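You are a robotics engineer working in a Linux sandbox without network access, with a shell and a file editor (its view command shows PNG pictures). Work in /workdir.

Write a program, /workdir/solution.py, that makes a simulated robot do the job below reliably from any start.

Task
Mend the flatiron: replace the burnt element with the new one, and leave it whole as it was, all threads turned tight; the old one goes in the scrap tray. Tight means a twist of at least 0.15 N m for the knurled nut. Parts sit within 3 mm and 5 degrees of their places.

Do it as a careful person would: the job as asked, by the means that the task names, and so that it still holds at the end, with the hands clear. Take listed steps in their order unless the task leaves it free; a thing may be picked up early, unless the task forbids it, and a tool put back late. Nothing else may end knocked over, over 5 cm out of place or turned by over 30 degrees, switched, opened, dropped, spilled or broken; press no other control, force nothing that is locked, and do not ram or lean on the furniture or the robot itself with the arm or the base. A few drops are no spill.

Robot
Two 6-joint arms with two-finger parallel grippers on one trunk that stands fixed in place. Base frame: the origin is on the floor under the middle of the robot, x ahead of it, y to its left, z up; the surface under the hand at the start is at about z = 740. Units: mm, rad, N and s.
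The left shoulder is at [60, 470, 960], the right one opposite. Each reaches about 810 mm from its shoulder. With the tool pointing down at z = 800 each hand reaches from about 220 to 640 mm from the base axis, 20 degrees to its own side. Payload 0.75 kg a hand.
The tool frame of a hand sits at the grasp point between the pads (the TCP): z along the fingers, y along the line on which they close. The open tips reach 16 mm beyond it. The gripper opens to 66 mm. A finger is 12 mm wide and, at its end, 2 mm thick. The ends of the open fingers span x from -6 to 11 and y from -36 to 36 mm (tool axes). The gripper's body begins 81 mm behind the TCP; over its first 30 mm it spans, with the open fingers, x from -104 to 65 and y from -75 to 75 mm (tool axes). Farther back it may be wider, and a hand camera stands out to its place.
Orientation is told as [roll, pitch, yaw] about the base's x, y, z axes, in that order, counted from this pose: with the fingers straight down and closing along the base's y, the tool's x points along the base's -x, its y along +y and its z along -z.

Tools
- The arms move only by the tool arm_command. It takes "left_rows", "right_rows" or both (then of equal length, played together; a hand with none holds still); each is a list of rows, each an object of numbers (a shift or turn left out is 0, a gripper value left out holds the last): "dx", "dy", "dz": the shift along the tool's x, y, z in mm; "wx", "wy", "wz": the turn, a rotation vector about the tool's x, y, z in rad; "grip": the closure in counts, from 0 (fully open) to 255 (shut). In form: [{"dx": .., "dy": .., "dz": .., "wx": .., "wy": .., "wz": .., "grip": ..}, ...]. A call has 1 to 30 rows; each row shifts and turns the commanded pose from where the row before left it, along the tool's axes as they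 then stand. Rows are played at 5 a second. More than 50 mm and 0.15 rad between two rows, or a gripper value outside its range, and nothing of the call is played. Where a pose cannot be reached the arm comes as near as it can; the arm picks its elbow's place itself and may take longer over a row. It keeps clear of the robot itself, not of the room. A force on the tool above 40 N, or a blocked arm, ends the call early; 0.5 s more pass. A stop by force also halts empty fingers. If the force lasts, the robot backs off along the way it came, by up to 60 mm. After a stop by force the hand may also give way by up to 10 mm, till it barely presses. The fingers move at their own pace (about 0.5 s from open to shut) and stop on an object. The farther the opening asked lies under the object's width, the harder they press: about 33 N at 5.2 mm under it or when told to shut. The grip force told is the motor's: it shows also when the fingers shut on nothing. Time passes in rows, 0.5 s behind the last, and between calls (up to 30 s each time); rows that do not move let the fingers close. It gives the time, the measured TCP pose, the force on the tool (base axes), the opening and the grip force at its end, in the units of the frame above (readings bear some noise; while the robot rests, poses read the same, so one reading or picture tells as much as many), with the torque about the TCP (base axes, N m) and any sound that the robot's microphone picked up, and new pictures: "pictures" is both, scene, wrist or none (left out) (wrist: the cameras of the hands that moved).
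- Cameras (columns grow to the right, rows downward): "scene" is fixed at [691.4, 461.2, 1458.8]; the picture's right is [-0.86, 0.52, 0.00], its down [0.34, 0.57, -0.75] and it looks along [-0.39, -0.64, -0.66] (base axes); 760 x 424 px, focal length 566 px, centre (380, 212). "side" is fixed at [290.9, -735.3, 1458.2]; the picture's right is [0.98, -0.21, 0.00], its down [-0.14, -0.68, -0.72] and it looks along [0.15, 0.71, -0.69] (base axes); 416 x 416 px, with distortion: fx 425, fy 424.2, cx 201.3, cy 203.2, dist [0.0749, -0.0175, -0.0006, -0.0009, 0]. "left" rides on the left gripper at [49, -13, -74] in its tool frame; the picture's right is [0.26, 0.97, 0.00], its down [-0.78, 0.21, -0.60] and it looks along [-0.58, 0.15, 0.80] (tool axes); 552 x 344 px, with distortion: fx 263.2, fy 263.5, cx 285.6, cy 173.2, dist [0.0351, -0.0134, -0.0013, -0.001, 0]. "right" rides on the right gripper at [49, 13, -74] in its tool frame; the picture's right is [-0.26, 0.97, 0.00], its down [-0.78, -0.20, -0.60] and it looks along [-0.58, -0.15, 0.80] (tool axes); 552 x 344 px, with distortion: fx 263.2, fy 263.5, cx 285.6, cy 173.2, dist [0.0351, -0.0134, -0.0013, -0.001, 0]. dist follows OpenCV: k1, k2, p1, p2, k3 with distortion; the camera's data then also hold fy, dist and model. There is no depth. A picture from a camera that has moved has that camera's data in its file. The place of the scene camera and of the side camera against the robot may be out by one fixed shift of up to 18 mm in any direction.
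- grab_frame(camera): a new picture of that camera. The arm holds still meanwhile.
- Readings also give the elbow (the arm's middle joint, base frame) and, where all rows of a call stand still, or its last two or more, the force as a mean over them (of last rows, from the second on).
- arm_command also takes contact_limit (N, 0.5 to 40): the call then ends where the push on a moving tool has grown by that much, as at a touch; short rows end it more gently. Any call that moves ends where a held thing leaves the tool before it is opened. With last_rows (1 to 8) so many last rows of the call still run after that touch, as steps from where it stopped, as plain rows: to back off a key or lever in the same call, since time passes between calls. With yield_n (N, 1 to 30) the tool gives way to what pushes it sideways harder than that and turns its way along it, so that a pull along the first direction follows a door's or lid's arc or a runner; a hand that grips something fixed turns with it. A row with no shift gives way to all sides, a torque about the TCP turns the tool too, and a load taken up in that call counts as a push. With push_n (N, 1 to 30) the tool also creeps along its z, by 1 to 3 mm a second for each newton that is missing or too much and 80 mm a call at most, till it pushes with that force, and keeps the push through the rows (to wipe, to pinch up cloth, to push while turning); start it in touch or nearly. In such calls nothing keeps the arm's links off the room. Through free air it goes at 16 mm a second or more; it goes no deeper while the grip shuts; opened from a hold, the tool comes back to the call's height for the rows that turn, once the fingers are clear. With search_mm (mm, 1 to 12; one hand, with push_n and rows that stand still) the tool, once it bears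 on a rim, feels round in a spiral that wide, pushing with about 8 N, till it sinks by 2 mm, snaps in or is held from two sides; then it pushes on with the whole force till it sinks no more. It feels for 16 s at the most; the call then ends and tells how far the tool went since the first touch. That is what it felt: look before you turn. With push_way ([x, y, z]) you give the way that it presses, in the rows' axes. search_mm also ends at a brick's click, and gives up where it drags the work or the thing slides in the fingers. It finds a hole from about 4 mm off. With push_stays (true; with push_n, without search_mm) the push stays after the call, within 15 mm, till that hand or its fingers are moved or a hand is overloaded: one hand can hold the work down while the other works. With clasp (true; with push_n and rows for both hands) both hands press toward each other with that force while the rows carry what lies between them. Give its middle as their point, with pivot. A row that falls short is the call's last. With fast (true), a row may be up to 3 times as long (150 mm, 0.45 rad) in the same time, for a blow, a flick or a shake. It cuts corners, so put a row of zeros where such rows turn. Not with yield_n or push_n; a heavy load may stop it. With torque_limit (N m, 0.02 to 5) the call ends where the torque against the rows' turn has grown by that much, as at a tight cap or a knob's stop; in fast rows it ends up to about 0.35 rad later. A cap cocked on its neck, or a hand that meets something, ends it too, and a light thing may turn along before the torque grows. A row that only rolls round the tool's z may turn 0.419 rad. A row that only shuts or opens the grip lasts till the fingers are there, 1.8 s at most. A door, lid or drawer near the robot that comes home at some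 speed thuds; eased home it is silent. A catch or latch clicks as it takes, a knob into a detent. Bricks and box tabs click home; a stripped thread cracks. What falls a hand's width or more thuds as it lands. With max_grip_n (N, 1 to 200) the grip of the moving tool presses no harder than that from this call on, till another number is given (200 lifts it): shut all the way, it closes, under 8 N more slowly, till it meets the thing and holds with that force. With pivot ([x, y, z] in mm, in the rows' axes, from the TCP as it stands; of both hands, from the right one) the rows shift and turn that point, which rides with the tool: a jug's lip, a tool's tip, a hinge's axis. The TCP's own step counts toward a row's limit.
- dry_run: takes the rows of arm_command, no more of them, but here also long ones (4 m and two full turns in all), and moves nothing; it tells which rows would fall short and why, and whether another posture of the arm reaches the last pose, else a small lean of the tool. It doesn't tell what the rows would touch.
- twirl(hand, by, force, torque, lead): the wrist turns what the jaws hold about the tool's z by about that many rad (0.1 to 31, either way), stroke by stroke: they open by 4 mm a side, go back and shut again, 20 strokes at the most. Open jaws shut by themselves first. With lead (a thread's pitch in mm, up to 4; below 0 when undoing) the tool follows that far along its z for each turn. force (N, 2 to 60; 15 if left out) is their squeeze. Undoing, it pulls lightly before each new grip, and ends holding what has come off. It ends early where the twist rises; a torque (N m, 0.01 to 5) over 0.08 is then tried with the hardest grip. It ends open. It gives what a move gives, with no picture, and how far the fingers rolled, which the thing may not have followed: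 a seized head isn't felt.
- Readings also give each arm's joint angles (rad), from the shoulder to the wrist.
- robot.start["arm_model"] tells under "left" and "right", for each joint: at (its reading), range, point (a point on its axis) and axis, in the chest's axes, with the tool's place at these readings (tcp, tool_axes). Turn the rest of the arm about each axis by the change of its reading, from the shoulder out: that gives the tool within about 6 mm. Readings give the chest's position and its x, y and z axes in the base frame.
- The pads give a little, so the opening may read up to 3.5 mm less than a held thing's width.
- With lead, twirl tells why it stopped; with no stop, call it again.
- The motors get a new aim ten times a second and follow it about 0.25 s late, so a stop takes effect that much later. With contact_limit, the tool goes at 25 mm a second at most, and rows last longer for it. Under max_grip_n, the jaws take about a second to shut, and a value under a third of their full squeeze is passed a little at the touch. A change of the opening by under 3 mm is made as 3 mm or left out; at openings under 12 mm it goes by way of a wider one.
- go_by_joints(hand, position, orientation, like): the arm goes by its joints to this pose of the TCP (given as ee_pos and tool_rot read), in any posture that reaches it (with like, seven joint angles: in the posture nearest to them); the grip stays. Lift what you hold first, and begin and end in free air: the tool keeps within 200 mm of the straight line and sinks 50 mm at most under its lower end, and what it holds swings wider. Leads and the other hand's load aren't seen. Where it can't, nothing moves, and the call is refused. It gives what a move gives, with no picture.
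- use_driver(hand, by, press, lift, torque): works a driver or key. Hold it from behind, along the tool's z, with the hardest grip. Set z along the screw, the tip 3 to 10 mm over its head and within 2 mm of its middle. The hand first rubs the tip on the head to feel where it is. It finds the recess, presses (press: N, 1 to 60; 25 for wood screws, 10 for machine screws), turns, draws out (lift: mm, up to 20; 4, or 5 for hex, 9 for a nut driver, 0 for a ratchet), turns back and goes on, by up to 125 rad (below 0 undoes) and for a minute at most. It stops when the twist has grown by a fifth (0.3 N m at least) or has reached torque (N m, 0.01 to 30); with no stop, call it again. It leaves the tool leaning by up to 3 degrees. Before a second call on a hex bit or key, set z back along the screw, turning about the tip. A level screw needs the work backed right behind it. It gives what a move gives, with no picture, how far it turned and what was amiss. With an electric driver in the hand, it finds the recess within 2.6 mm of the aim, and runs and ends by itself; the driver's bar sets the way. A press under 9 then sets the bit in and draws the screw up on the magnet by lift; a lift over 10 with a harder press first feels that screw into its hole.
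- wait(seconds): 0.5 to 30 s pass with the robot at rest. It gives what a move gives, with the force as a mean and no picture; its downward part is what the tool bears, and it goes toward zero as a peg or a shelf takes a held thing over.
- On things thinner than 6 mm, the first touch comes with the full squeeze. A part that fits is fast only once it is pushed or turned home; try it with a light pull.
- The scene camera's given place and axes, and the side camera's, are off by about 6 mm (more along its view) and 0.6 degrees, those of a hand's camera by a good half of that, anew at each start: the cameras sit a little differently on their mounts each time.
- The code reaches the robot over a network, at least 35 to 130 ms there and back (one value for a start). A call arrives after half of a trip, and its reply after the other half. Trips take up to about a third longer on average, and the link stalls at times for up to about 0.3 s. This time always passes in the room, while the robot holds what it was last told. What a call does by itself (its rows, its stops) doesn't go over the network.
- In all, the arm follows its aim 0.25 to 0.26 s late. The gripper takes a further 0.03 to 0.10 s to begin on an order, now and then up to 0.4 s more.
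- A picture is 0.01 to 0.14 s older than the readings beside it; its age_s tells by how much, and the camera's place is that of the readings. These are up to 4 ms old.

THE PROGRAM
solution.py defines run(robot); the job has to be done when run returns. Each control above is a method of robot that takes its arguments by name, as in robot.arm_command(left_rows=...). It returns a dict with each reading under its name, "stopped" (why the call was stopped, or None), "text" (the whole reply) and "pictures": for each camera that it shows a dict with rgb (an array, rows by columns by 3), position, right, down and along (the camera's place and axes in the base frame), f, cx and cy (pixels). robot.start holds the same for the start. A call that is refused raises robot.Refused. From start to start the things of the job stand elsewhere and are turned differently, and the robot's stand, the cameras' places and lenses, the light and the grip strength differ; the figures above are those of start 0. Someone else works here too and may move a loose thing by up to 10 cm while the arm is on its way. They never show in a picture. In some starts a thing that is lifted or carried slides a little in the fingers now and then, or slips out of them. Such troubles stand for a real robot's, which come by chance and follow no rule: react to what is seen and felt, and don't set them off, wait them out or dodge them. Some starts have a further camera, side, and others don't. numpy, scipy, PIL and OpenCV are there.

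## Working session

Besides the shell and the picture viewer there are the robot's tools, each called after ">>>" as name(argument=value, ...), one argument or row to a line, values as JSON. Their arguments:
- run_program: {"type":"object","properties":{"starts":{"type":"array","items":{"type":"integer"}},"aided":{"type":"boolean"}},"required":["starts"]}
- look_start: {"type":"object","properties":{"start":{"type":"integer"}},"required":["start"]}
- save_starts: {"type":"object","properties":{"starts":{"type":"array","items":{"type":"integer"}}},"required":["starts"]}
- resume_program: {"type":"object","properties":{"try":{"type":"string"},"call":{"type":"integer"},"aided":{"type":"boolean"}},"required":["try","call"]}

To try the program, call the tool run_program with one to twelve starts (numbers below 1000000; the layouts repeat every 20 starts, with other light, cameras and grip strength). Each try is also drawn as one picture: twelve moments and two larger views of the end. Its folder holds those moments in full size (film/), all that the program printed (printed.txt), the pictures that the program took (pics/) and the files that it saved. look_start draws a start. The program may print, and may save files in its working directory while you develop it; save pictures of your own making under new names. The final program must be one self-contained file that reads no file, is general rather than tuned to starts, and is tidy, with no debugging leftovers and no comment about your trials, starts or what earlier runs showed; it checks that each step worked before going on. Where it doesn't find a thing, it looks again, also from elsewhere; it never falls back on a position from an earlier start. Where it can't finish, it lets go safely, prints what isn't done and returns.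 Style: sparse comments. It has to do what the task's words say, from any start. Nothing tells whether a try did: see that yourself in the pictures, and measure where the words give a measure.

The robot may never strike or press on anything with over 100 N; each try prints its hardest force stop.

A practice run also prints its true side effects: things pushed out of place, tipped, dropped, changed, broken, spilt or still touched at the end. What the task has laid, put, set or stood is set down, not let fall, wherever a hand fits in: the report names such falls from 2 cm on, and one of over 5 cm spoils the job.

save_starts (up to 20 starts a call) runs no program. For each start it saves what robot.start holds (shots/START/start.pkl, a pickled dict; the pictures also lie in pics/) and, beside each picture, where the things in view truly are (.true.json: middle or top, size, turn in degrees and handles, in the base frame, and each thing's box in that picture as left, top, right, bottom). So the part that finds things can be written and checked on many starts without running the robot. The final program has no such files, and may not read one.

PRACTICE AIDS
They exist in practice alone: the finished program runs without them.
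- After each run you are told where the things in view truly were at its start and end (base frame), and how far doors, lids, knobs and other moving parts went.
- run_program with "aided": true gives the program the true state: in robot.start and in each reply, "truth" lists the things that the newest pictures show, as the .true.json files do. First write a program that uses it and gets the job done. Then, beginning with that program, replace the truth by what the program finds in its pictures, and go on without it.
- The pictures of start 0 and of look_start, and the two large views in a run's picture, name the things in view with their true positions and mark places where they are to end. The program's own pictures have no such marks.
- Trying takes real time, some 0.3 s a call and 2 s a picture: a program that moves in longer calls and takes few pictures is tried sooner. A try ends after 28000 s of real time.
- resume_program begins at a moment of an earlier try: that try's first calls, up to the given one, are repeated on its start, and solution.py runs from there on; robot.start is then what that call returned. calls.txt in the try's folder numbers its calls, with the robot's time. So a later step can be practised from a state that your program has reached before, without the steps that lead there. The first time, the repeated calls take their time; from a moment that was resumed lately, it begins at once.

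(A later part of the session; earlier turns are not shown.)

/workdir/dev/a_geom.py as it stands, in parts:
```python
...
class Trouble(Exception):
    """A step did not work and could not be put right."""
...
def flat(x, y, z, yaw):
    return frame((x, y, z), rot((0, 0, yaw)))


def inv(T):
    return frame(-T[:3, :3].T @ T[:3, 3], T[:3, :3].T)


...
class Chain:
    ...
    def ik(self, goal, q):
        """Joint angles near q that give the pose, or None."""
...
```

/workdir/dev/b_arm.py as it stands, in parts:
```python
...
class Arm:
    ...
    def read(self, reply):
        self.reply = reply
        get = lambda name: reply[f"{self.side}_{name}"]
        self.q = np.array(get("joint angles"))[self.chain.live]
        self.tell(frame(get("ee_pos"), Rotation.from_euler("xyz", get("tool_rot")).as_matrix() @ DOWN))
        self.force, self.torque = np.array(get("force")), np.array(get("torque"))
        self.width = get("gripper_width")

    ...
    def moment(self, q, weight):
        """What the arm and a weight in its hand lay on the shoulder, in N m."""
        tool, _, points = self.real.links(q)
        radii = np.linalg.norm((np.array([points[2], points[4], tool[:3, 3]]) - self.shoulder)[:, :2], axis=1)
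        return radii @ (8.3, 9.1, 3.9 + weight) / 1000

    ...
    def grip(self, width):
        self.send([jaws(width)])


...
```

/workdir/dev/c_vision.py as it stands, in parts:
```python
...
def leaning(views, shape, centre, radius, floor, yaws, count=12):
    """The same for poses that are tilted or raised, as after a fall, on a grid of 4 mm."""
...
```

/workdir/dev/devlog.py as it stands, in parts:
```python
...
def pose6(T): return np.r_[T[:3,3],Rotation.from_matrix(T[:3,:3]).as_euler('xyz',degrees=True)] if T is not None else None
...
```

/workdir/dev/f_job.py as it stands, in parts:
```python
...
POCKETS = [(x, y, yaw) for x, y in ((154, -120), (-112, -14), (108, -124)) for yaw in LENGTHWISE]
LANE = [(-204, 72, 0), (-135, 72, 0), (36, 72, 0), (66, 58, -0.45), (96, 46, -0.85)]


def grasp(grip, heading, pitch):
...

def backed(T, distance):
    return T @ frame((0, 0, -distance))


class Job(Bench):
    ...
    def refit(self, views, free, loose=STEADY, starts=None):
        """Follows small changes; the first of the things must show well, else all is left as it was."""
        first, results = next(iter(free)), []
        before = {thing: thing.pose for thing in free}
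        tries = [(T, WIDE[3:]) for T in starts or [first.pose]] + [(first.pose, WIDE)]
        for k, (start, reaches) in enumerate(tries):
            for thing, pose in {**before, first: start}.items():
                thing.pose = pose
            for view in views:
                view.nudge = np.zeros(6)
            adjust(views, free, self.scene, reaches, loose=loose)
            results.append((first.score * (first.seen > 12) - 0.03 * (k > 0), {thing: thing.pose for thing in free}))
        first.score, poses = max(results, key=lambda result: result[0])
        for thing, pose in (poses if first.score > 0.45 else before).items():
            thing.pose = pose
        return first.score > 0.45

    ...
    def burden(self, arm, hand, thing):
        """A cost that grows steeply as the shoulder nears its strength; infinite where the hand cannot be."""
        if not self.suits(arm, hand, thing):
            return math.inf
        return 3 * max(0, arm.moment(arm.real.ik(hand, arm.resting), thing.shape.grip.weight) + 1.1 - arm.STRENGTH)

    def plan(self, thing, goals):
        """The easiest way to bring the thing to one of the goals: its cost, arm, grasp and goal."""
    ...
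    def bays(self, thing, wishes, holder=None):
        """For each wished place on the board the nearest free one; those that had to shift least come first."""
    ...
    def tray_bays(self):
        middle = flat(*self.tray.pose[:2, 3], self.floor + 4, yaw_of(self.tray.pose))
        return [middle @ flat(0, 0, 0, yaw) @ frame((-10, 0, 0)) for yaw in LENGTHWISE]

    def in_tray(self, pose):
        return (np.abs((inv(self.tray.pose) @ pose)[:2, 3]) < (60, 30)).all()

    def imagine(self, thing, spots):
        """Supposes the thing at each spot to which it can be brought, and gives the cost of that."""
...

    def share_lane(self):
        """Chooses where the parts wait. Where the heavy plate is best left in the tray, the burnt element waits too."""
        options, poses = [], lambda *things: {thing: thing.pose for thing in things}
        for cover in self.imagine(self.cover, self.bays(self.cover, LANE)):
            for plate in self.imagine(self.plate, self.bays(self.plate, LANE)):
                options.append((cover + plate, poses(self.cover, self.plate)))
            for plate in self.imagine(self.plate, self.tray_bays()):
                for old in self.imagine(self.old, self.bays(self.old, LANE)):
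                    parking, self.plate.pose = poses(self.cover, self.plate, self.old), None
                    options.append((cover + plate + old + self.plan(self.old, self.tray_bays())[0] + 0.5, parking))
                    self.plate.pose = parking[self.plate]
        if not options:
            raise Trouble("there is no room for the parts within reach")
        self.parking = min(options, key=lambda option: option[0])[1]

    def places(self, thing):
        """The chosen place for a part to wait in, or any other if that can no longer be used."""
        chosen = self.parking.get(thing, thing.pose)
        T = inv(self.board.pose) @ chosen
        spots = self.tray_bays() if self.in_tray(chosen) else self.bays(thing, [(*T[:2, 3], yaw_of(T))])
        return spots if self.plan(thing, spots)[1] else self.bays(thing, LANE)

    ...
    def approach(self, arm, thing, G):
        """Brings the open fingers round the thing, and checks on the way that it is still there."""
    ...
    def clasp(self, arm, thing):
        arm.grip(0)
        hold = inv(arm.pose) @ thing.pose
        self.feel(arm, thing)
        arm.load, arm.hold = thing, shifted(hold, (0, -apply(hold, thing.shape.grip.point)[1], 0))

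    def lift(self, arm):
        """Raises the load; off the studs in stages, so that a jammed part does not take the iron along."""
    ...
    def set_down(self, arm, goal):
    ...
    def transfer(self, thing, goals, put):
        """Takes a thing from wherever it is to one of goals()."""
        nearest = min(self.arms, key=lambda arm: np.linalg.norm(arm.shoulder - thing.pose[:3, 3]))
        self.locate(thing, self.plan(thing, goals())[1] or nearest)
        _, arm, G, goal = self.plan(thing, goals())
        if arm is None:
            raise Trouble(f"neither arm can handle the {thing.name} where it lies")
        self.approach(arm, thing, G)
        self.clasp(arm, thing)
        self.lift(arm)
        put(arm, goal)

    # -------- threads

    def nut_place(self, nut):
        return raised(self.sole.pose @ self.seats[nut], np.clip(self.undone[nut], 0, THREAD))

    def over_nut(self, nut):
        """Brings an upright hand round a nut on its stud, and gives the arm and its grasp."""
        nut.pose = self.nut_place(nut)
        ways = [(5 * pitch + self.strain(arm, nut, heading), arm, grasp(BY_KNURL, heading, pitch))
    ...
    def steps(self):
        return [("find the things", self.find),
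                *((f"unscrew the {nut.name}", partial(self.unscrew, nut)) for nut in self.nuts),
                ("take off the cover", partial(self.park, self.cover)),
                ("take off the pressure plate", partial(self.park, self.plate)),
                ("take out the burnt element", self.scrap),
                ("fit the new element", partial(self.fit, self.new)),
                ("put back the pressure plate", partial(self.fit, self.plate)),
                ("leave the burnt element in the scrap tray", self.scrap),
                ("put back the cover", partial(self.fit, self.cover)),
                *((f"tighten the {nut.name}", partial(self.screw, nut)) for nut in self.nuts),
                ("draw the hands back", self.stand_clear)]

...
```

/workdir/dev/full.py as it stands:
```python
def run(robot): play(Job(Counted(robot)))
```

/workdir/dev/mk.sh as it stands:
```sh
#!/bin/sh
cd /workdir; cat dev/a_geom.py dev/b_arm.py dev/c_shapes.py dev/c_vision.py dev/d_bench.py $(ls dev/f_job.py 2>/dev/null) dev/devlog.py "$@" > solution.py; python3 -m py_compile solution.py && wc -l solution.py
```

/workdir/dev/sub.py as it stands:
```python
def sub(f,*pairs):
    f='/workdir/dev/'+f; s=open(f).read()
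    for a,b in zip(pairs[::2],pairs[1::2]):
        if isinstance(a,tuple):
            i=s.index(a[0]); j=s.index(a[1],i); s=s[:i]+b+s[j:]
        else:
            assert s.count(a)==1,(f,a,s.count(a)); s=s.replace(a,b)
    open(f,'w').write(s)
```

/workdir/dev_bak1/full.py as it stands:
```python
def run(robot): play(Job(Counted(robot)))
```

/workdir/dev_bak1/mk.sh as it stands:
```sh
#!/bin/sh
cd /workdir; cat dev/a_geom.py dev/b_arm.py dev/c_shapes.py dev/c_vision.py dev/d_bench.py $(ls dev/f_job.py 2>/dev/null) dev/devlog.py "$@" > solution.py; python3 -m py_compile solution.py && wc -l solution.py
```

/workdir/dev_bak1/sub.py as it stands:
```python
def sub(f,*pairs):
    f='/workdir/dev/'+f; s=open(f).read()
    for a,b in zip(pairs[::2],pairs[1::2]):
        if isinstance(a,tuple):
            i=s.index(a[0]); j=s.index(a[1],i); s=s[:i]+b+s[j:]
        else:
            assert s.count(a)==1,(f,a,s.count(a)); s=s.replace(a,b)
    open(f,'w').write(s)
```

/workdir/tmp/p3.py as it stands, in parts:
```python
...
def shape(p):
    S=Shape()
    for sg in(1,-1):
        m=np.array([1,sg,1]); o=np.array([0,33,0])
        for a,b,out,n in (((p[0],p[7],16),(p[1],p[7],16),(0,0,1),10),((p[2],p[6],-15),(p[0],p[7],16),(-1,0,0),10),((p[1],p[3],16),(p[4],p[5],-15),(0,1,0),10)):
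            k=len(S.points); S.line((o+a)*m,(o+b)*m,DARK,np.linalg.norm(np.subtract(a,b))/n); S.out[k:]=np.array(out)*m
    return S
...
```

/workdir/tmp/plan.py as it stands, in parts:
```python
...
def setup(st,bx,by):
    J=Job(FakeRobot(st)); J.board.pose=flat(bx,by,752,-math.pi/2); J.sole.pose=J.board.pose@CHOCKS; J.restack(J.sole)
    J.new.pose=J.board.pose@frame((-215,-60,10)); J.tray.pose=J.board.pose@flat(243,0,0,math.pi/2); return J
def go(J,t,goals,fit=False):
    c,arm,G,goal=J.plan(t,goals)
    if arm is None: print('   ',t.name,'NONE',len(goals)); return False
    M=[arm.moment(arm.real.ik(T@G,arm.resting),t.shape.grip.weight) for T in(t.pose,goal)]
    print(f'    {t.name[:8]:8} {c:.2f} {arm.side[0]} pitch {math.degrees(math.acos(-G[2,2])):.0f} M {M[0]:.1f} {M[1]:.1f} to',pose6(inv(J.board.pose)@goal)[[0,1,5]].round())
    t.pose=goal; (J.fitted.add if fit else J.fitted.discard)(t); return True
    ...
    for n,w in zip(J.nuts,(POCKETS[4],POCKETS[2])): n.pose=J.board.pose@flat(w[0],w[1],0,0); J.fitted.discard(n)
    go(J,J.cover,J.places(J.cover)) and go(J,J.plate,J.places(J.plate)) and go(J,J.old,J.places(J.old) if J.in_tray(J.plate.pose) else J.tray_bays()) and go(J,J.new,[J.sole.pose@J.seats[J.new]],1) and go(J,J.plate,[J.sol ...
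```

```bash
cd /workdir && python3 - <<'E'
exec(open('dev/sub.py').read())
sub('f_job.py',
'''        return 3 * max(0, arm.moment(arm.real.ik(hand, arm.resting), thing.shape.grip.weight) + 1.1 - arm.STRENGTH)
''','''        moment = arm.moment(arm.real.ik(hand, arm.resting), thing.shape.grip.weight)
        return 5 * max(0, moment + 1.3 - arm.STRENGTH) ** 2
''',
('    def share_lane(self):','        if not options:'),
'''    def route(self, thing, goals):
        """The cost of reaching the goals, and the goals of the first trip: a stop where the other arm has to go on."""
        cost = self.plan(thing, goals)[0]
        if cost < math.inf:
            return cost, goals
        return min(((first + self.plan(thing, goals)[0] + EXTRA_TRIP, [thing.pose])
                    for first in self.imagine(thing, self.bays(thing, LANE))),
                   key=lambda way: way[0], default=(cost, goals))

    def share_lane(self):
        """Chooses where the parts wait. Where the plate is best left in the tray, the burnt element waits too."""
        options, home = [], {part: part.pose for part in (self.cover, self.plate)}
        for cover in self.imagine(self.cover, self.bays(self.cover, LANE)):
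            for plate in self.imagine(self.plate, self.bays(self.plate, LANE)):
                options.append((cover + plate + self.plan(self.old, self.tray_bays())[0],
                                {part: part.pose for part in home}))
            for plate in self.imagine(self.plate, self.tray_bays()[:1]):
                for old in self.imagine(self.old, self.bays(self.old, LANE)):
                    parking = {part: part.pose for part in (*home, self.old)}
                    arrange(home)
                    options.append((cover + plate + old + self.route(self.old, self.tray_bays())[0] + EXTRA_TRIP, parking))
                    arrange(parking)
''',
'''def backed(T, distance):''','''def arrange(poses):
    for thing, pose in poses.items():
        thing.pose = pose


def backed(T, distance):''',
'''            for thing, pose in {**before, first: start}.items():
                thing.pose = pose
''','''            arrange({**before, first: start})
''',
'''        for thing, pose in (poses if first.score > 0.45 else before).items():
            thing.pose = pose
''','''        arrange(poses if first.score > 0.45 else before)
''',
'''(96, 46, -0.85)]
''','''(96, 46, -0.85)]
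EXTRA_TRIP = 0.4
''',
('        _, arm, G, goal = self.plan(thing, goals())','    # -------- threads'),
'''        ends = goals()
        stops = self.route(thing, ends)[1]
        _, arm, G, goal = self.plan(thing, stops)
        if arm is None:
            raise Trouble(f"neither arm can handle the {thing.name} where it lies")
        self.approach(arm, thing, G)
        self.clasp(arm, thing)
        self.lift(arm)
        if stops is ends:
            return put(arm, goal)
        self.set_down(arm, goal)
        self.transfer(thing, goals, put)

''',
'''                ("leave the burnt element in the scrap tray", self.scrap),
                ("put back the cover", partial(self.fit, self.cover)),
''','''                ("put back the cover", partial(self.fit, self.cover)),
                ("leave the burnt element in the scrap tray", self.scrap),
''')
s=open('tmp/plan.py').read()
s=s.replace("(J.in_tray(J.old.pose) or go(J,J.old,J.tray_bays())) and go(J,J.cover,[J.sole.pose@J.seats[J.cover]],1)","go(J,J.cover,[J.sole.pose@J.seats[J.cover]],1) and all(J.in_tray(J.old.pose) or go(J,J.old,J.route(J.old,J.tray_bays())[1]) for _ in range(2))")
open('tmp/plan.py','w').write(s)
E
(python3 tmp/plan.py 0 1 5 7 > tmp/p1.txt &  python3 tmp/plan.py 9 12 15 > tmp/p2.txt; wait); cat tmp/p1.txt tmp/p2.txt
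```

```text
0 420 -100 3s
    cover    2.17 l pitch 52 M 11.3 10.8 to [-135.   72.    0.]
    pressure 0.05 r pitch 0 M 10.0 10.8 to [ 90.  46. -49.]
    burnt el 0.05 r pitch 0 M 8.5 7.5 to [243.  10. -90.]
    new elem 0.41 l pitch 16 M 7.1 10.4 to [ 24. -60.   0.]
    pressure 0.05 r pitch 0 M 10.8 10.0 to [ 24. -60.   0.]
    cover    2.17 l pitch 52 M 10.8 11.3 to [ 24. -60.   0.]
1 420 0 5s
    cover    0.22 l pitch 8 M 11.0 10.4 to [-135.   72.    0.]
    pressure 0.68 r pitch 24 M 10.9 11.1 to [ 90.  46. -49.]
    burnt el 0.06 r pitch 0 M 10.0 8.2 to [243.  10. -90.]
    new elem 0.05 l pitch 0 M 6.4 9.5 to [ 24. -60.   0.]
    pressure 0.68 r pitch 24 M 11.1 10.9 to [ 24. -60.   0.]
    cover    0.23 l pitch 8 M 10.4 11.0 to [ 24. -60.   0.]
5 520 0 6s
    cover    1.44 l pitch 40 M 11.2 11.1 to [-198.   72.    0.]
    pressure 9.53 r pitch 36 M 12.1 12.3 to [ 90.  46. -49.]
    burnt el 0.37 r pitch 12 M 10.4 8.5 to [243. -10.  90.]
    new elem 0.22 l pitch 8 M 7.7 10.3 to [ 24. -60.   0.]
    pressure 9.53 r pitch 36 M 12.3 12.1 to [ 24. -60.   0.]
    cover    1.44 l pitch 40 M 11.1 11.2 to [ 24. -60.   0.]
7 420 50 7s
    cover    0.68 r pitch 24 M 10.3 11.1 to [ 54.  52. -26.]
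    pressure 0.56 l pitch 20 M 11.1 10.3 to [-204.   72.    0.]
    burnt el 0.25 r pitch 8 M 10.4 7.4 to [243. -10.  90.]
    new elem 0.05 l pitch 0 M 5.9 8.8 to [ 24. -60.   0.]
    pressure 0.57 l pitch 20 M 10.3 11.1 to [ 24. -60.   0.]
    cover    0.68 r pitch 24 M 11.1 10.3 to [ 24. -60.   0.]
9 470 0 5s
    cover    0.58 l pitch 20 M 11.1 11.0 to [-135.   72.    0.]
    pressure 2.61 r pitch 32 M 11.4 11.6 to [ 90.  46. -49.]
    burnt el 0.14 r pitch 4 M 10.3 8.8 to [243.  10. -90.]
    new elem 0.06 l pitch 0 M 7.1 10.1 to [ 24. -60.   0.]
    pressure 2.61 r pitch 32 M 11.6 11.4 to [ 24. -60.   0.]
    cover    0.58 l pitch 20 M 11.0 11.1 to [ 24. -60.   0.]
12 520 -100 28s
    cover    10.55 l pitch 60 M 12.3 11.8 to [-198.   72.    0.]
    pressure 1.36 r pitch 32 M 10.8 11.3 to [ 90.  46. -49.]
    burnt el 0.06 r pitch 0 M 9.7 9.2 to [243.  10. -90.]
    new elem 0.96 l pitch 32 M 7.9 10.6 to [ 24. -60.   0.]
    pressure 1.36 r pitch 32 M 11.3 10.8 to [ 24. -60.   0.]
    cover    10.55 l pitch 60 M 11.8 12.3 to [ 24. -60.   0.]
15 470 -50 4s
    cover    1.60 l pitch 44 M 11.2 11.1 to [-135.   72.    0.]
    pressure 0.82 r pitch 28 M 10.7 11.1 to [ 90.  46. -49.]
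    burnt el 0.06 r pitch 0 M 9.8 8.6 to [243.  10. -90.]
    new elem 0.26 l pitch 8 M 7.3 10.4 to [ 24. -60.   0.]
    pressure 0.81 r pitch 28 M 11.1 10.7 to [ 24. -60.   0.]
    cover    1.60 l pitch 44 M 11.1 11.2 to [ 24. -60.   0.]
```

```bash
cd /workdir && sed -i 's/self.tray_bays()\[:1\]/self.tray_bays()/' dev/f_job.py
(python3 tmp/plan.py 0 1 5 7 > tmp/p1.txt &  python3 tmp/plan.py 9 12 15 > tmp/p2.txt; wait); cat tmp/p1.txt tmp/p2.txt
```

```text
0 420 -100 42s
    cover    2.17 l pitch 52 M 11.3 10.8 to [-135.   72.    0.]
    pressure 0.05 r pitch 0 M 10.0 10.8 to [ 90.  46. -49.]
    burnt el 0.05 r pitch 0 M 8.5 7.5 to [243.  10. -90.]
    new elem 0.41 l pitch 16 M 7.1 10.4 to [ 24. -60.   0.]
    pressure 0.05 r pitch 0 M 10.8 10.0 to [ 24. -60.   0.]
    cover    2.17 l pitch 52 M 10.8 11.3 to [ 24. -60.   0.]
1 420 0 45s
    cover    0.22 l pitch 8 M 11.0 10.4 to [-135.   72.    0.]
    pressure 0.68 r pitch 24 M 10.9 11.1 to [ 90.  46. -49.]
    burnt el 0.06 r pitch 0 M 10.0 8.2 to [243.  10. -90.]
    new elem 0.05 l pitch 0 M 6.4 9.5 to [ 24. -60.   0.]
    pressure 0.68 r pitch 24 M 11.1 10.9 to [ 24. -60.   0.]
    cover    0.23 l pitch 8 M 10.4 11.0 to [ 24. -60.   0.]
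5 520 0 42s
    cover    1.44 l pitch 40 M 11.2 11.1 to [-198.   72.    0.]
    pressure 6.40 r pitch 36 M 12.1 10.1 to [243.  10. -90.]
    burnt el 0.66 r pitch 24 M 10.2 10.7 to [ 90.  46. -49.]
    new elem 0.22 l pitch 8 M 7.7 10.3 to [ 24. -60.   0.]
    pressure 6.39 r pitch 36 M 10.1 12.1 to [ 24. -60.   0.]
    cover    1.44 l pitch 40 M 11.1 11.2 to [ 24. -60.   0.]
    burnt el 0.66 r pitch 24 M 10.7 8.8 to [243.  10. -90.]
7 420 50 41s
    cover    0.68 r pitch 24 M 10.3 11.1 to [ 54.  52. -26.]
    pressure 0.56 l pitch 20 M 11.1 10.3 to [-204.   72.    0.]
    burnt el 0.25 r pitch 8 M 10.4 7.4 to [243. -10.  90.]
    new elem 0.05 l pitch 0 M 5.9 8.8 to [ 24. -60.   0.]
    pressure 0.57 l pitch 20 M 10.3 11.1 to [ 24. -60.   0.]
    cover    0.68 r pitch 24 M 11.1 10.3 to [ 24. -60.   0.]
9 470 0 50s
    cover    0.58 l pitch 20 M 11.1 11.0 to [-135.   72.    0.]
    pressure 1.50 r pitch 32 M 11.4 9.3 to [243.  10. -90.]
    burnt el 0.42 r pitch 16 M 9.8 10.3 to [ 90.  46. -49.]
    new elem 0.06 l pitch 0 M 7.1 10.1 to [ 24. -60.   0.]
    pressure 1.49 r pitch 32 M 9.3 11.4 to [ 24. -60.   0.]
    cover    0.58 l pitch 20 M 11.0 11.1 to [ 24. -60.   0.]
    burnt el 0.42 r pitch 16 M 10.3 8.3 to [243.  10. -90.]
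12 520 -100 54s
    cover    10.55 l pitch 60 M 12.3 11.8 to [-198.   72.    0.]
    pressure 0.45 r pitch 16 M 11.1 9.9 to [243.  10. -90.]
    burnt el 0.25 r pitch 8 M 9.4 10.4 to [ 90.  46. -49.]
    new elem 0.96 l pitch 32 M 7.9 10.6 to [ 24. -60.   0.]
    pressure 0.44 r pitch 16 M 9.9 11.1 to [ 24. -60.   0.]
    cover    10.55 l pitch 60 M 11.8 12.3 to [ 24. -60.   0.]
    burnt el 0.25 r pitch 8 M 10.4 8.8 to [243.  10. -90.]
15 470 -50 44s
    cover    1.60 l pitch 44 M 11.2 11.1 to [-135.   72.    0.]
    pressure 0.82 r pitch 28 M 10.7 11.1 to [ 90.  46. -49.]
    burnt el 0.06 r pitch 0 M 9.8 8.6 to [243.  10. -90.]
    new elem 0.26 l pitch 8 M 7.3 10.4 to [ 24. -60.   0.]
    pressure 0.81 r pitch 28 M 11.1 10.7 to [ 24. -60.   0.]
    cover    1.60 l pitch 44 M 11.1 11.2 to [ 24. -60.   0.]
```

```bash
cd /workdir && cat > tmp/p3.py <<'E'
import sys; sys.argv=sys.argv[:1]+['x']; exec(open('tmp/plan.py').read())
for st,bx,by in ((0,420,-100),(12,520,-100)):
  J=setup(st,bx,by); home={p:p.pose for p in (J.cover,J.plate,J.old)}
  b=lambda T: pose6(inv(J.board.pose)@T)[[0,1,5]].round()
  go(J,J.cover,J.bays(J.cover,LANE[3:4])); go(J,J.plate,J.tray_bays())
  sp=J.bays(J.old,LANE+[(-180,72,math.pi)]); print([b(T) for T in sp])
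  for T in sp:
    J.old.pose=home[J.old]; keep={p:p.pose for p in (J.cover,J.plate)}
    if go(J,J.old,[T]):
        arrange({p:home[p] for p in keep}); print('      direct',J.plan(J.old,J.tray_bays())[0])
        for c in J.imagine(J.old,J.bays(J.old,LANE)): print('      via',b(J.old.pose),c,J.plan(J.old,J.tray_bays())[0])
        arrange(keep)
E
python3 tmp/p3.py
```

```text
    cover    0.05 r pitch 0 M 8.8 10.1 to [ 54.  52. -26.]
    pressure 0.05 r pitch 0 M 10.0 8.5 to [243.  10. -90.]
[array([-204.,   72.,    0.]), array([-180.,   72.,  180.]), array([-171.,   84.,    0.])]
    burnt el 0.43 l pitch 16 M 10.4 9.1 to [-204.   72.    0.]
      direct inf
      via [-204.   72.    0.] 0.06786636396492697 inf
      via [-135.   72.    0.] 0.06786636396492697 0.9935765086042556
    burnt element NONE 1
    burnt el 0.43 l pitch 16 M 10.4 9.6 to [-171.   84.    0.]
      direct inf
      via [-204.   72.    0.] 0.07026275294548213 inf
      via [-135.   72.    0.] 0.07026275294548213 0.9935765086042556
      via [36. 72.  0.] 1.3042224718664082 0.06677002127872153
    cover    0.46 r pitch 16 M 9.8 11.1 to [ 54.  52. -26.]
    pressure 0.45 r pitch 16 M 11.1 9.9 to [243.  10. -90.]
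[array([-204.,   72.,    0.]), array([-180.,   72.,  180.]), array([-171.,   84.,    0.])]
    burnt el 1.27 l pitch 40 M 10.6 10.2 to [-204.   72.    0.]
      direct inf
      via [-204.   72.    0.] 0.37394375492306847 inf
      via [-135.   72.    0.] 0.7162437549230685 inf
    burnt element NONE 1
    burnt element NONE 1
```

```bash
cd /workdir && sed -i 's/(-135, 72, 0), (36, 72, 0)/(-135, 72, 0), (-55, 80, 0), (36, 72, 0)/' dev/f_job.py && python3 tmp/p3.py
```

```text
    cover    0.05 r pitch 0 M 8.8 10.6 to [36. 72.  0.]
    pressure 0.05 r pitch 0 M 10.0 8.5 to [243.  10. -90.]
[array([-204.,   72.,    0.]), array([-180.,   72.,  180.])]
    burnt el 0.43 l pitch 16 M 10.4 9.1 to [-204.   72.    0.]
      direct inf
      via [-204.   72.    0.] 0.06786636396492697 inf
      via [-135.   72.    0.] 0.06786636396492697 0.9935765086042556
      via [-55.  80.   0.] 0.5623899597664656 0.4737963169264361
    burnt element NONE 1
    cover    2.50 r pitch 44 M 9.3 11.5 to [36. 72.  0.]
    pressure 0.45 r pitch 16 M 11.1 9.9 to [243.  10. -90.]
[array([-204.,   72.,    0.]), array([-180.,   72.,  180.])]
    burnt el 1.27 l pitch 40 M 10.6 10.2 to [-204.   72.    0.]
      direct inf
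      via [-204.   72.    0.] 0.37394375492306847 inf
      via [-135.   72.    0.] 0.7162437549230685 inf
    burnt element NONE 1
```

```bash
cd /workdir && cat > tmp/p4.py <<'E'
import sys; sys.argv=sys.argv[:1]+['x']; exec(open('tmp/plan.py').read())
J=setup(12,520,-100); J.new.pose=None
for n in J.nuts: n.pose=None
for x in (-204,-135,-100,-80,-55,-30,0,36):
  for y in (50,72,95):
    T=J.board.pose@flat(x,y,0,0); J.old.pose=J.board.pose@flat(-204,72,0,0); a=J.plan(J.old,[T]); J.old.pose=T; b=J.plan(J.old,J.tray_bays())
    print(x,y,*[f'{r[0]:.2f} {r[1].side[0]} {math.degrees(math.acos(-r[2][2,2])):.0f}' if r[1] else '-' for r in (a,b)],sep=' | ')
E
python3 tmp/p4.py
```

```text
-204 | 50 | 0.37 l 12 | -
-204 | 72 | 0.37 l 12 | -
-204 | 95 | 0.51 l 16 | -
-135 | 50 | 0.59 l 20 | -
-135 | 72 | 0.72 l 24 | -
-135 | 95 | 0.87 l 28 | -
-100 | 50 | 0.74 l 24 | -
-100 | 72 | 0.87 l 28 | -
-100 | 95 | 1.17 l 36 | -
-80 | 50 | 0.87 l 28 | -
-80 | 72 | 1.15 l 36 | -
-80 | 95 | - | -
-55 | 50 | 1.15 l 36 | 1.01 r 32
-55 | 72 | 1.48 l 44 | -
-55 | 95 | - | -
-30 | 50 | 1.48 l 44 | 0.90 r 28
-30 | 72 | - | 1.01 r 32
-30 | 95 | - | 1.35 r 40
0 | 50 | - | 0.69 r 24
0 | 72 | - | 0.74 r 24
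0 | 95 | - | 1.01 r 32
36 | 50 | - | 0.45 r 16
36 | 72 | - | 0.59 r 20
36 | 95 | - | 0.74 r 24
```

```bash
cd /workdir && python3 - <<'E'
exec(open('dev/sub.py').read())
sub('f_job.py','(-55, 80, 0)','(-45, 50, 0)',
('                    parking = {part: part.pose for part in (*home, self.old)}','        if not options:'),
'''                    parking = {part: part.pose for part in (*home, self.old, self.new)}
                    arrange({**home, self.new: None})
                    last = self.route(self.old, self.tray_bays())[0] + EXTRA_TRIP
                    options.append((cover + plate + old + last, parking))
                    arrange(parking)
''')
E
(python3 tmp/plan.py 0 1 5 7 > tmp/p1.txt &  python3 tmp/plan.py 9 12 15 > tmp/p2.txt; wait); cat tmp/p1.txt tmp/p2.txt
```

```text
0 420 -100 88s
    cover    0.05 r pitch 0 M 8.8 10.6 to [36. 72.  0.]
    pressure 0.05 r pitch 0 M 10.0 8.5 to [243.  10. -90.]
    burnt el 0.43 l pitch 16 M 10.4 9.1 to [-204.   72.    0.]
    new elem 0.41 l pitch 16 M 7.1 10.4 to [ 24. -60.   0.]
    pressure 0.05 r pitch 0 M 8.5 10.0 to [ 24. -60.   0.]
    cover    0.07 r pitch 0 M 10.6 8.8 to [ 24. -60.   0.]
    burnt el 0.45 l pitch 16 M 8.9 10.5 to [-45.  50.   0.]
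    burnt el 0.25 r pitch 8 M 10.4 7.2 to [243.  10. -90.]
1 420 0 76s
    cover    0.22 l pitch 8 M 11.0 10.4 to [-135.   72.    0.]
    pressure 0.68 r pitch 24 M 10.9 11.1 to [ 90.  46. -49.]
    burnt el 0.06 r pitch 0 M 10.0 8.2 to [243.  10. -90.]
    new elem 0.05 l pitch 0 M 6.4 9.5 to [ 24. -60.   0.]
    pressure 0.68 r pitch 24 M 11.1 10.9 to [ 24. -60.   0.]
    cover    0.23 l pitch 8 M 10.4 11.0 to [ 24. -60.   0.]
5 520 0 83s
    cover    1.44 l pitch 40 M 11.2 11.1 to [-198.   72.    0.]
    pressure 6.40 r pitch 36 M 12.1 10.1 to [243.  10. -90.]
    burnt el 0.66 r pitch 24 M 10.2 10.7 to [ 90.  46. -49.]
    new elem 0.22 l pitch 8 M 7.7 10.3 to [ 24. -60.   0.]
    pressure 6.39 r pitch 36 M 10.1 12.1 to [ 24. -60.   0.]
    cover    1.44 l pitch 40 M 11.1 11.2 to [ 24. -60.   0.]
    burnt el 0.66 r pitch 24 M 10.7 8.8 to [243.  10. -90.]
7 420 50 83s
    cover    0.68 r pitch 24 M 10.3 11.1 to [ 54.  52. -26.]
    pressure 0.56 l pitch 20 M 11.1 10.3 to [-204.   72.    0.]
    burnt el 0.25 r pitch 8 M 10.4 7.4 to [243. -10.  90.]
    new elem 0.05 l pitch 0 M 5.9 8.8 to [ 24. -60.   0.]
    pressure 0.57 l pitch 20 M 10.3 11.1 to [ 24. -60.   0.]
    cover    0.68 r pitch 24 M 11.1 10.3 to [ 24. -60.   0.]
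9 470 0 105s
    cover    0.58 l pitch 20 M 11.1 11.0 to [-135.   72.    0.]
    pressure 1.50 r pitch 32 M 11.4 9.3 to [243.  10. -90.]
    burnt el 0.42 r pitch 16 M 9.8 10.3 to [ 90.  46. -49.]
    new elem 0.06 l pitch 0 M 7.1 10.1 to [ 24. -60.   0.]
    pressure 1.49 r pitch 32 M 9.3 11.4 to [ 24. -60.   0.]
    cover    0.58 l pitch 20 M 11.0 11.1 to [ 24. -60.   0.]
    burnt el 0.42 r pitch 16 M 10.3 8.3 to [243.  10. -90.]
12 520 -100 95s
    cover    0.46 r pitch 16 M 9.8 11.1 to [ 54.  52. -26.]
    pressure 0.45 r pitch 16 M 11.1 9.9 to [243.  10. -90.]
    burnt el 0.97 l pitch 32 M 10.6 10.0 to [-204.   72.    0.]
    new elem 0.96 l pitch 32 M 7.9 10.6 to [ 24. -60.   0.]
    pressure 0.44 r pitch 16 M 9.9 11.1 to [ 24. -60.   0.]
    cover    0.46 r pitch 16 M 11.1 9.8 to [ 24. -60.   0.]
    burnt el 1.17 l pitch 36 M 9.4 10.7 to [-45.  50.   0.]
    burnt el 0.87 r pitch 28 M 10.7 8.6 to [243.  10. -90.]
15 470 -50 79s
    cover    1.60 l pitch 44 M 11.2 11.1 to [-135.   72.    0.]
    pressure 0.82 r pitch 28 M 10.7 11.1 to [ 90.  46. -49.]
    burnt el 0.06 r pitch 0 M 9.8 8.6 to [243.  10. -90.]
    new elem 0.26 l pitch 8 M 7.3 10.4 to [ 24. -60.   0.]
    pressure 0.81 r pitch 28 M 11.1 10.7 to [ 24. -60.   0.]
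    cover    1.60 l pitch 44 M 11.1 11.2 to [ 24. -60.   0.]
```

```bash
cd /workdir && python3 - <<'E'
exec(open('dev/sub.py').read())
sub('f_job.py',
('    def share_lane(self):','    def places('),
'''    def share_lane(self):
        """Chooses where the parts wait. Where the plate is best left in the tray, the burnt element waits too."""
        parts = self.cover, self.plate, self.old, self.new
        poses = lambda: {part: part.pose for part in parts}
        mended, best = {self.cover: self.cover.pose, self.plate: self.plate.pose, self.new: None}, math.inf
        for cover in self.imagine(self.cover, self.bays(self.cover, LANE)):
            for plate in self.imagine(self.plate, self.bays(self.plate, LANE) + self.tray_bays()):
                waits = self.in_tray(self.plate.pose)
                spots = self.tray_bays() if not waits else self.bays(self.old, LANE)
                for old in self.imagine(self.old, spots if cover + plate < best else ()):
                    cost, parking = cover + plate + old, poses()
                    if waits and cost < best:
                        arrange(mended)
                        cost += self.route(self.old, self.tray_bays())[0] + EXTRA_TRIP
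                        arrange(parking)
                    if cost < best:
                        best, self.parking = cost, parking
        if not self.parking:
            raise Trouble("there is no room for the parts within reach")

''','''self.tray_bays() if not waits else self.bays(self.old, LANE)''','''self.bays(self.old, LANE) if waits else self.tray_bays()''')
E
(python3 tmp/plan.py 0 1 5  > tmp/p1.txt &  python3 tmp/plan.py 9 12 > tmp/p2.txt; wait); cat tmp/p1.txt tmp/p2.txt | grep -v "^    [pbn]"; cat tmp/v4.py
```

```text
0 420 -100 70s
    cover    0.05 r pitch 0 M 8.8 10.6 to [36. 72.  0.]
    cover    0.07 r pitch 0 M 10.6 8.8 to [ 24. -60.   0.]
1 420 0 60s
    cover    0.22 l pitch 8 M 11.0 10.4 to [-135.   72.    0.]
    cover    0.23 l pitch 8 M 10.4 11.0 to [ 24. -60.   0.]
5 520 0 82s
    cover    1.44 l pitch 40 M 11.2 11.1 to [-198.   72.    0.]
    cover    1.44 l pitch 40 M 11.1 11.2 to [ 24. -60.   0.]
9 470 0 66s
    cover    0.58 l pitch 20 M 11.1 11.0 to [-135.   72.    0.]
    cover    0.58 l pitch 20 M 11.0 11.1 to [ 24. -60.   0.]
12 520 -100 80s
    cover    0.46 r pitch 16 M 9.8 11.1 to [ 54.  52. -26.]
    cover    0.46 r pitch 16 M 11.1 9.8 to [ 24. -60.   0.]
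exec(open('/workdir/dev/h.py').read())
import glob
class Off(Job):
    def travel(s,*a): pass
    def make_way(s,*a): pass
    def snap(s,arm):
        n=s.todo.pop(0); d=pickle.load(open(f'/workdir/runs/{s.run}/v/{n:04d}.pkl','rb')); assert d['side']==arm.side
        for a in s.arms: a.q,a.width=d['hands'][a.side][:2]
        v=View(arm,d['pic'],s.arms); v.n=n; s.V.append(v); return v
    def search(s,t,*a,**k):
        t0=time.time(); ok=Job.search(s,t,*a,**k); print('  ',t.name,ok,round(t.score,2),pose6(t.pose).round(1) if ok else '',f'{time.time()-t0:.0f}s'); return ok
Arm.grip=lambda *a:None
for run in sys.argv[1:]:
    st=int(run.split('start')[1]); J=Off(FakeRobot(st)); J.run=run; J.V=[]
    ns=[int(f[-8:-4]) for f in sorted(glob.glob(f'/workdir/runs/{run}/v/*.pkl'))]
    J.todo=ns[:14]+ns[28:] if run=='025_start203' else ns
    d=pickle.load(open(f'/workdir/runs/{run}/v/{ns[0]:04d}.pkl','rb'))
    for a in J.arms: a.told_mount=d['cal'][a.side][2]
    print(run); J.survey((0,0),320)
    for t in (J.cover,J.board,J.new): print('   =',t.name,round(t.score,2),pose6(t.pose).round(1))
    print('   nudges',np.sqrt(np.mean([v.nudge**2 for v in J.V],0))*([1]*3+[57.3]*3))
```

```bash
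cd /workdir && cat > tmp/p5.py <<'E'
import sys; sys.argv=sys.argv[:1]+['x']; exec(open('tmp/plan.py').read())
import cProfile,pstats
J=setup(1,420,0); cProfile.run('J.share_lane()','tmp/prof'); pstats.Stats('tmp/prof').sort_stats('cumtime').print_stats(12)
E
(python3 tmp/p5.py | tail -20 | cut -c1-120 > tmp/p1.txt & python3 tmp/v4.py 026_start205 026_start212 > tmp/p2.txt; wait); cat tmp/p1.txt tmp/p2.txt
```

```text
         38990208 function calls (38930428 primitive calls) in 130.294 seconds

   Ordered by: cumulative time
   List reduced from 139 to 12 due to restriction <12>

   ncalls  tottime  percall  cumtime  percall filename:lineno(function)
        1    0.000    0.000  130.294  130.294 {built-in method builtins.exec}
        1    0.000    0.000  130.294  130.294 <string>:1(<module>)
        1    0.000    0.000  130.294  130.294 <string>:199(share_lane)
       57    0.284    0.005  105.698    1.854 <string>:143(plan)
    14378    0.091    0.000  101.781    0.007 <string>:136(burden)
    10959    6.147    0.001   90.142    0.008 <string>:152(ik)
    14378    0.174    0.000   82.841    0.006 <string>:123(suits)
        4    0.000    0.000   82.559   20.640 <string>:190(route)
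    17382    0.275    0.000   72.994    0.004 <string>:83(reaches)
88291/28511    0.102    0.000   70.541    0.002 {built-in method builtins.min}
       12    0.001    0.000   70.500    5.875 <string>:195(<genexpr>)
       55    0.002    0.000   49.685    0.903 <string>:181(imagine)


026_start205
   cover True 0.87 [454.6 -21.4 760.4  -0.   -0.1 -89.8] 11s
   board True 0.64 [512.8   4.6 750.6   0.7  -0.1 -89.7] 7s
   new element True 0.91 [453.4 217.6 760.8  -0.1   0.2 -89.6] 13s
   scrap tray True 0.88 [ 515.7 -238.8  749.2   -0.3    0.     0.4] 15s
   = cover 0.88 [454.6 -22.  759.3  -0.   -0.  -89.8]
   = board 0.73 [512.6   4.7 749.6   0.   -0.  -89.7]
   = new element 0.9 [453.2 217.6 759.2  -0.    0.  -89.7]
   nudges [0.18 0.16 0.19 0.04 0.04 0.03]
026_start212
   cover True 0.8 [ 458.4 -122.4  768.7    0.8   -0.5  -90.3] 12s
   board True 0.66 [515.2 -96.2 752.4   1.5  -0.1 -90. ] 10s
   new element True 0.93 [457.2 116.7 764.1   0.1   0.4 -89.8] 15s
   scrap tray True 0.79 [ 518.6 -338.8  751.1    0.1    0.3    0.1] 16s
   = cover 0.8 [ 457.  -122.3  761.5   -0.    -0.   -90. ]
   = board 0.62 [515.2 -97.  751.8   0.   -0.  -89.8]
   = new element 0.93 [456.3 116.6 761.2  -0.    0.  -89.8]
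   nudges [0.26 0.2  0.16 0.04 0.02 0.04]
```

```bash
cd /workdir
dev/mk.sh dev/full.py
```

```text
1698 solution.py
```

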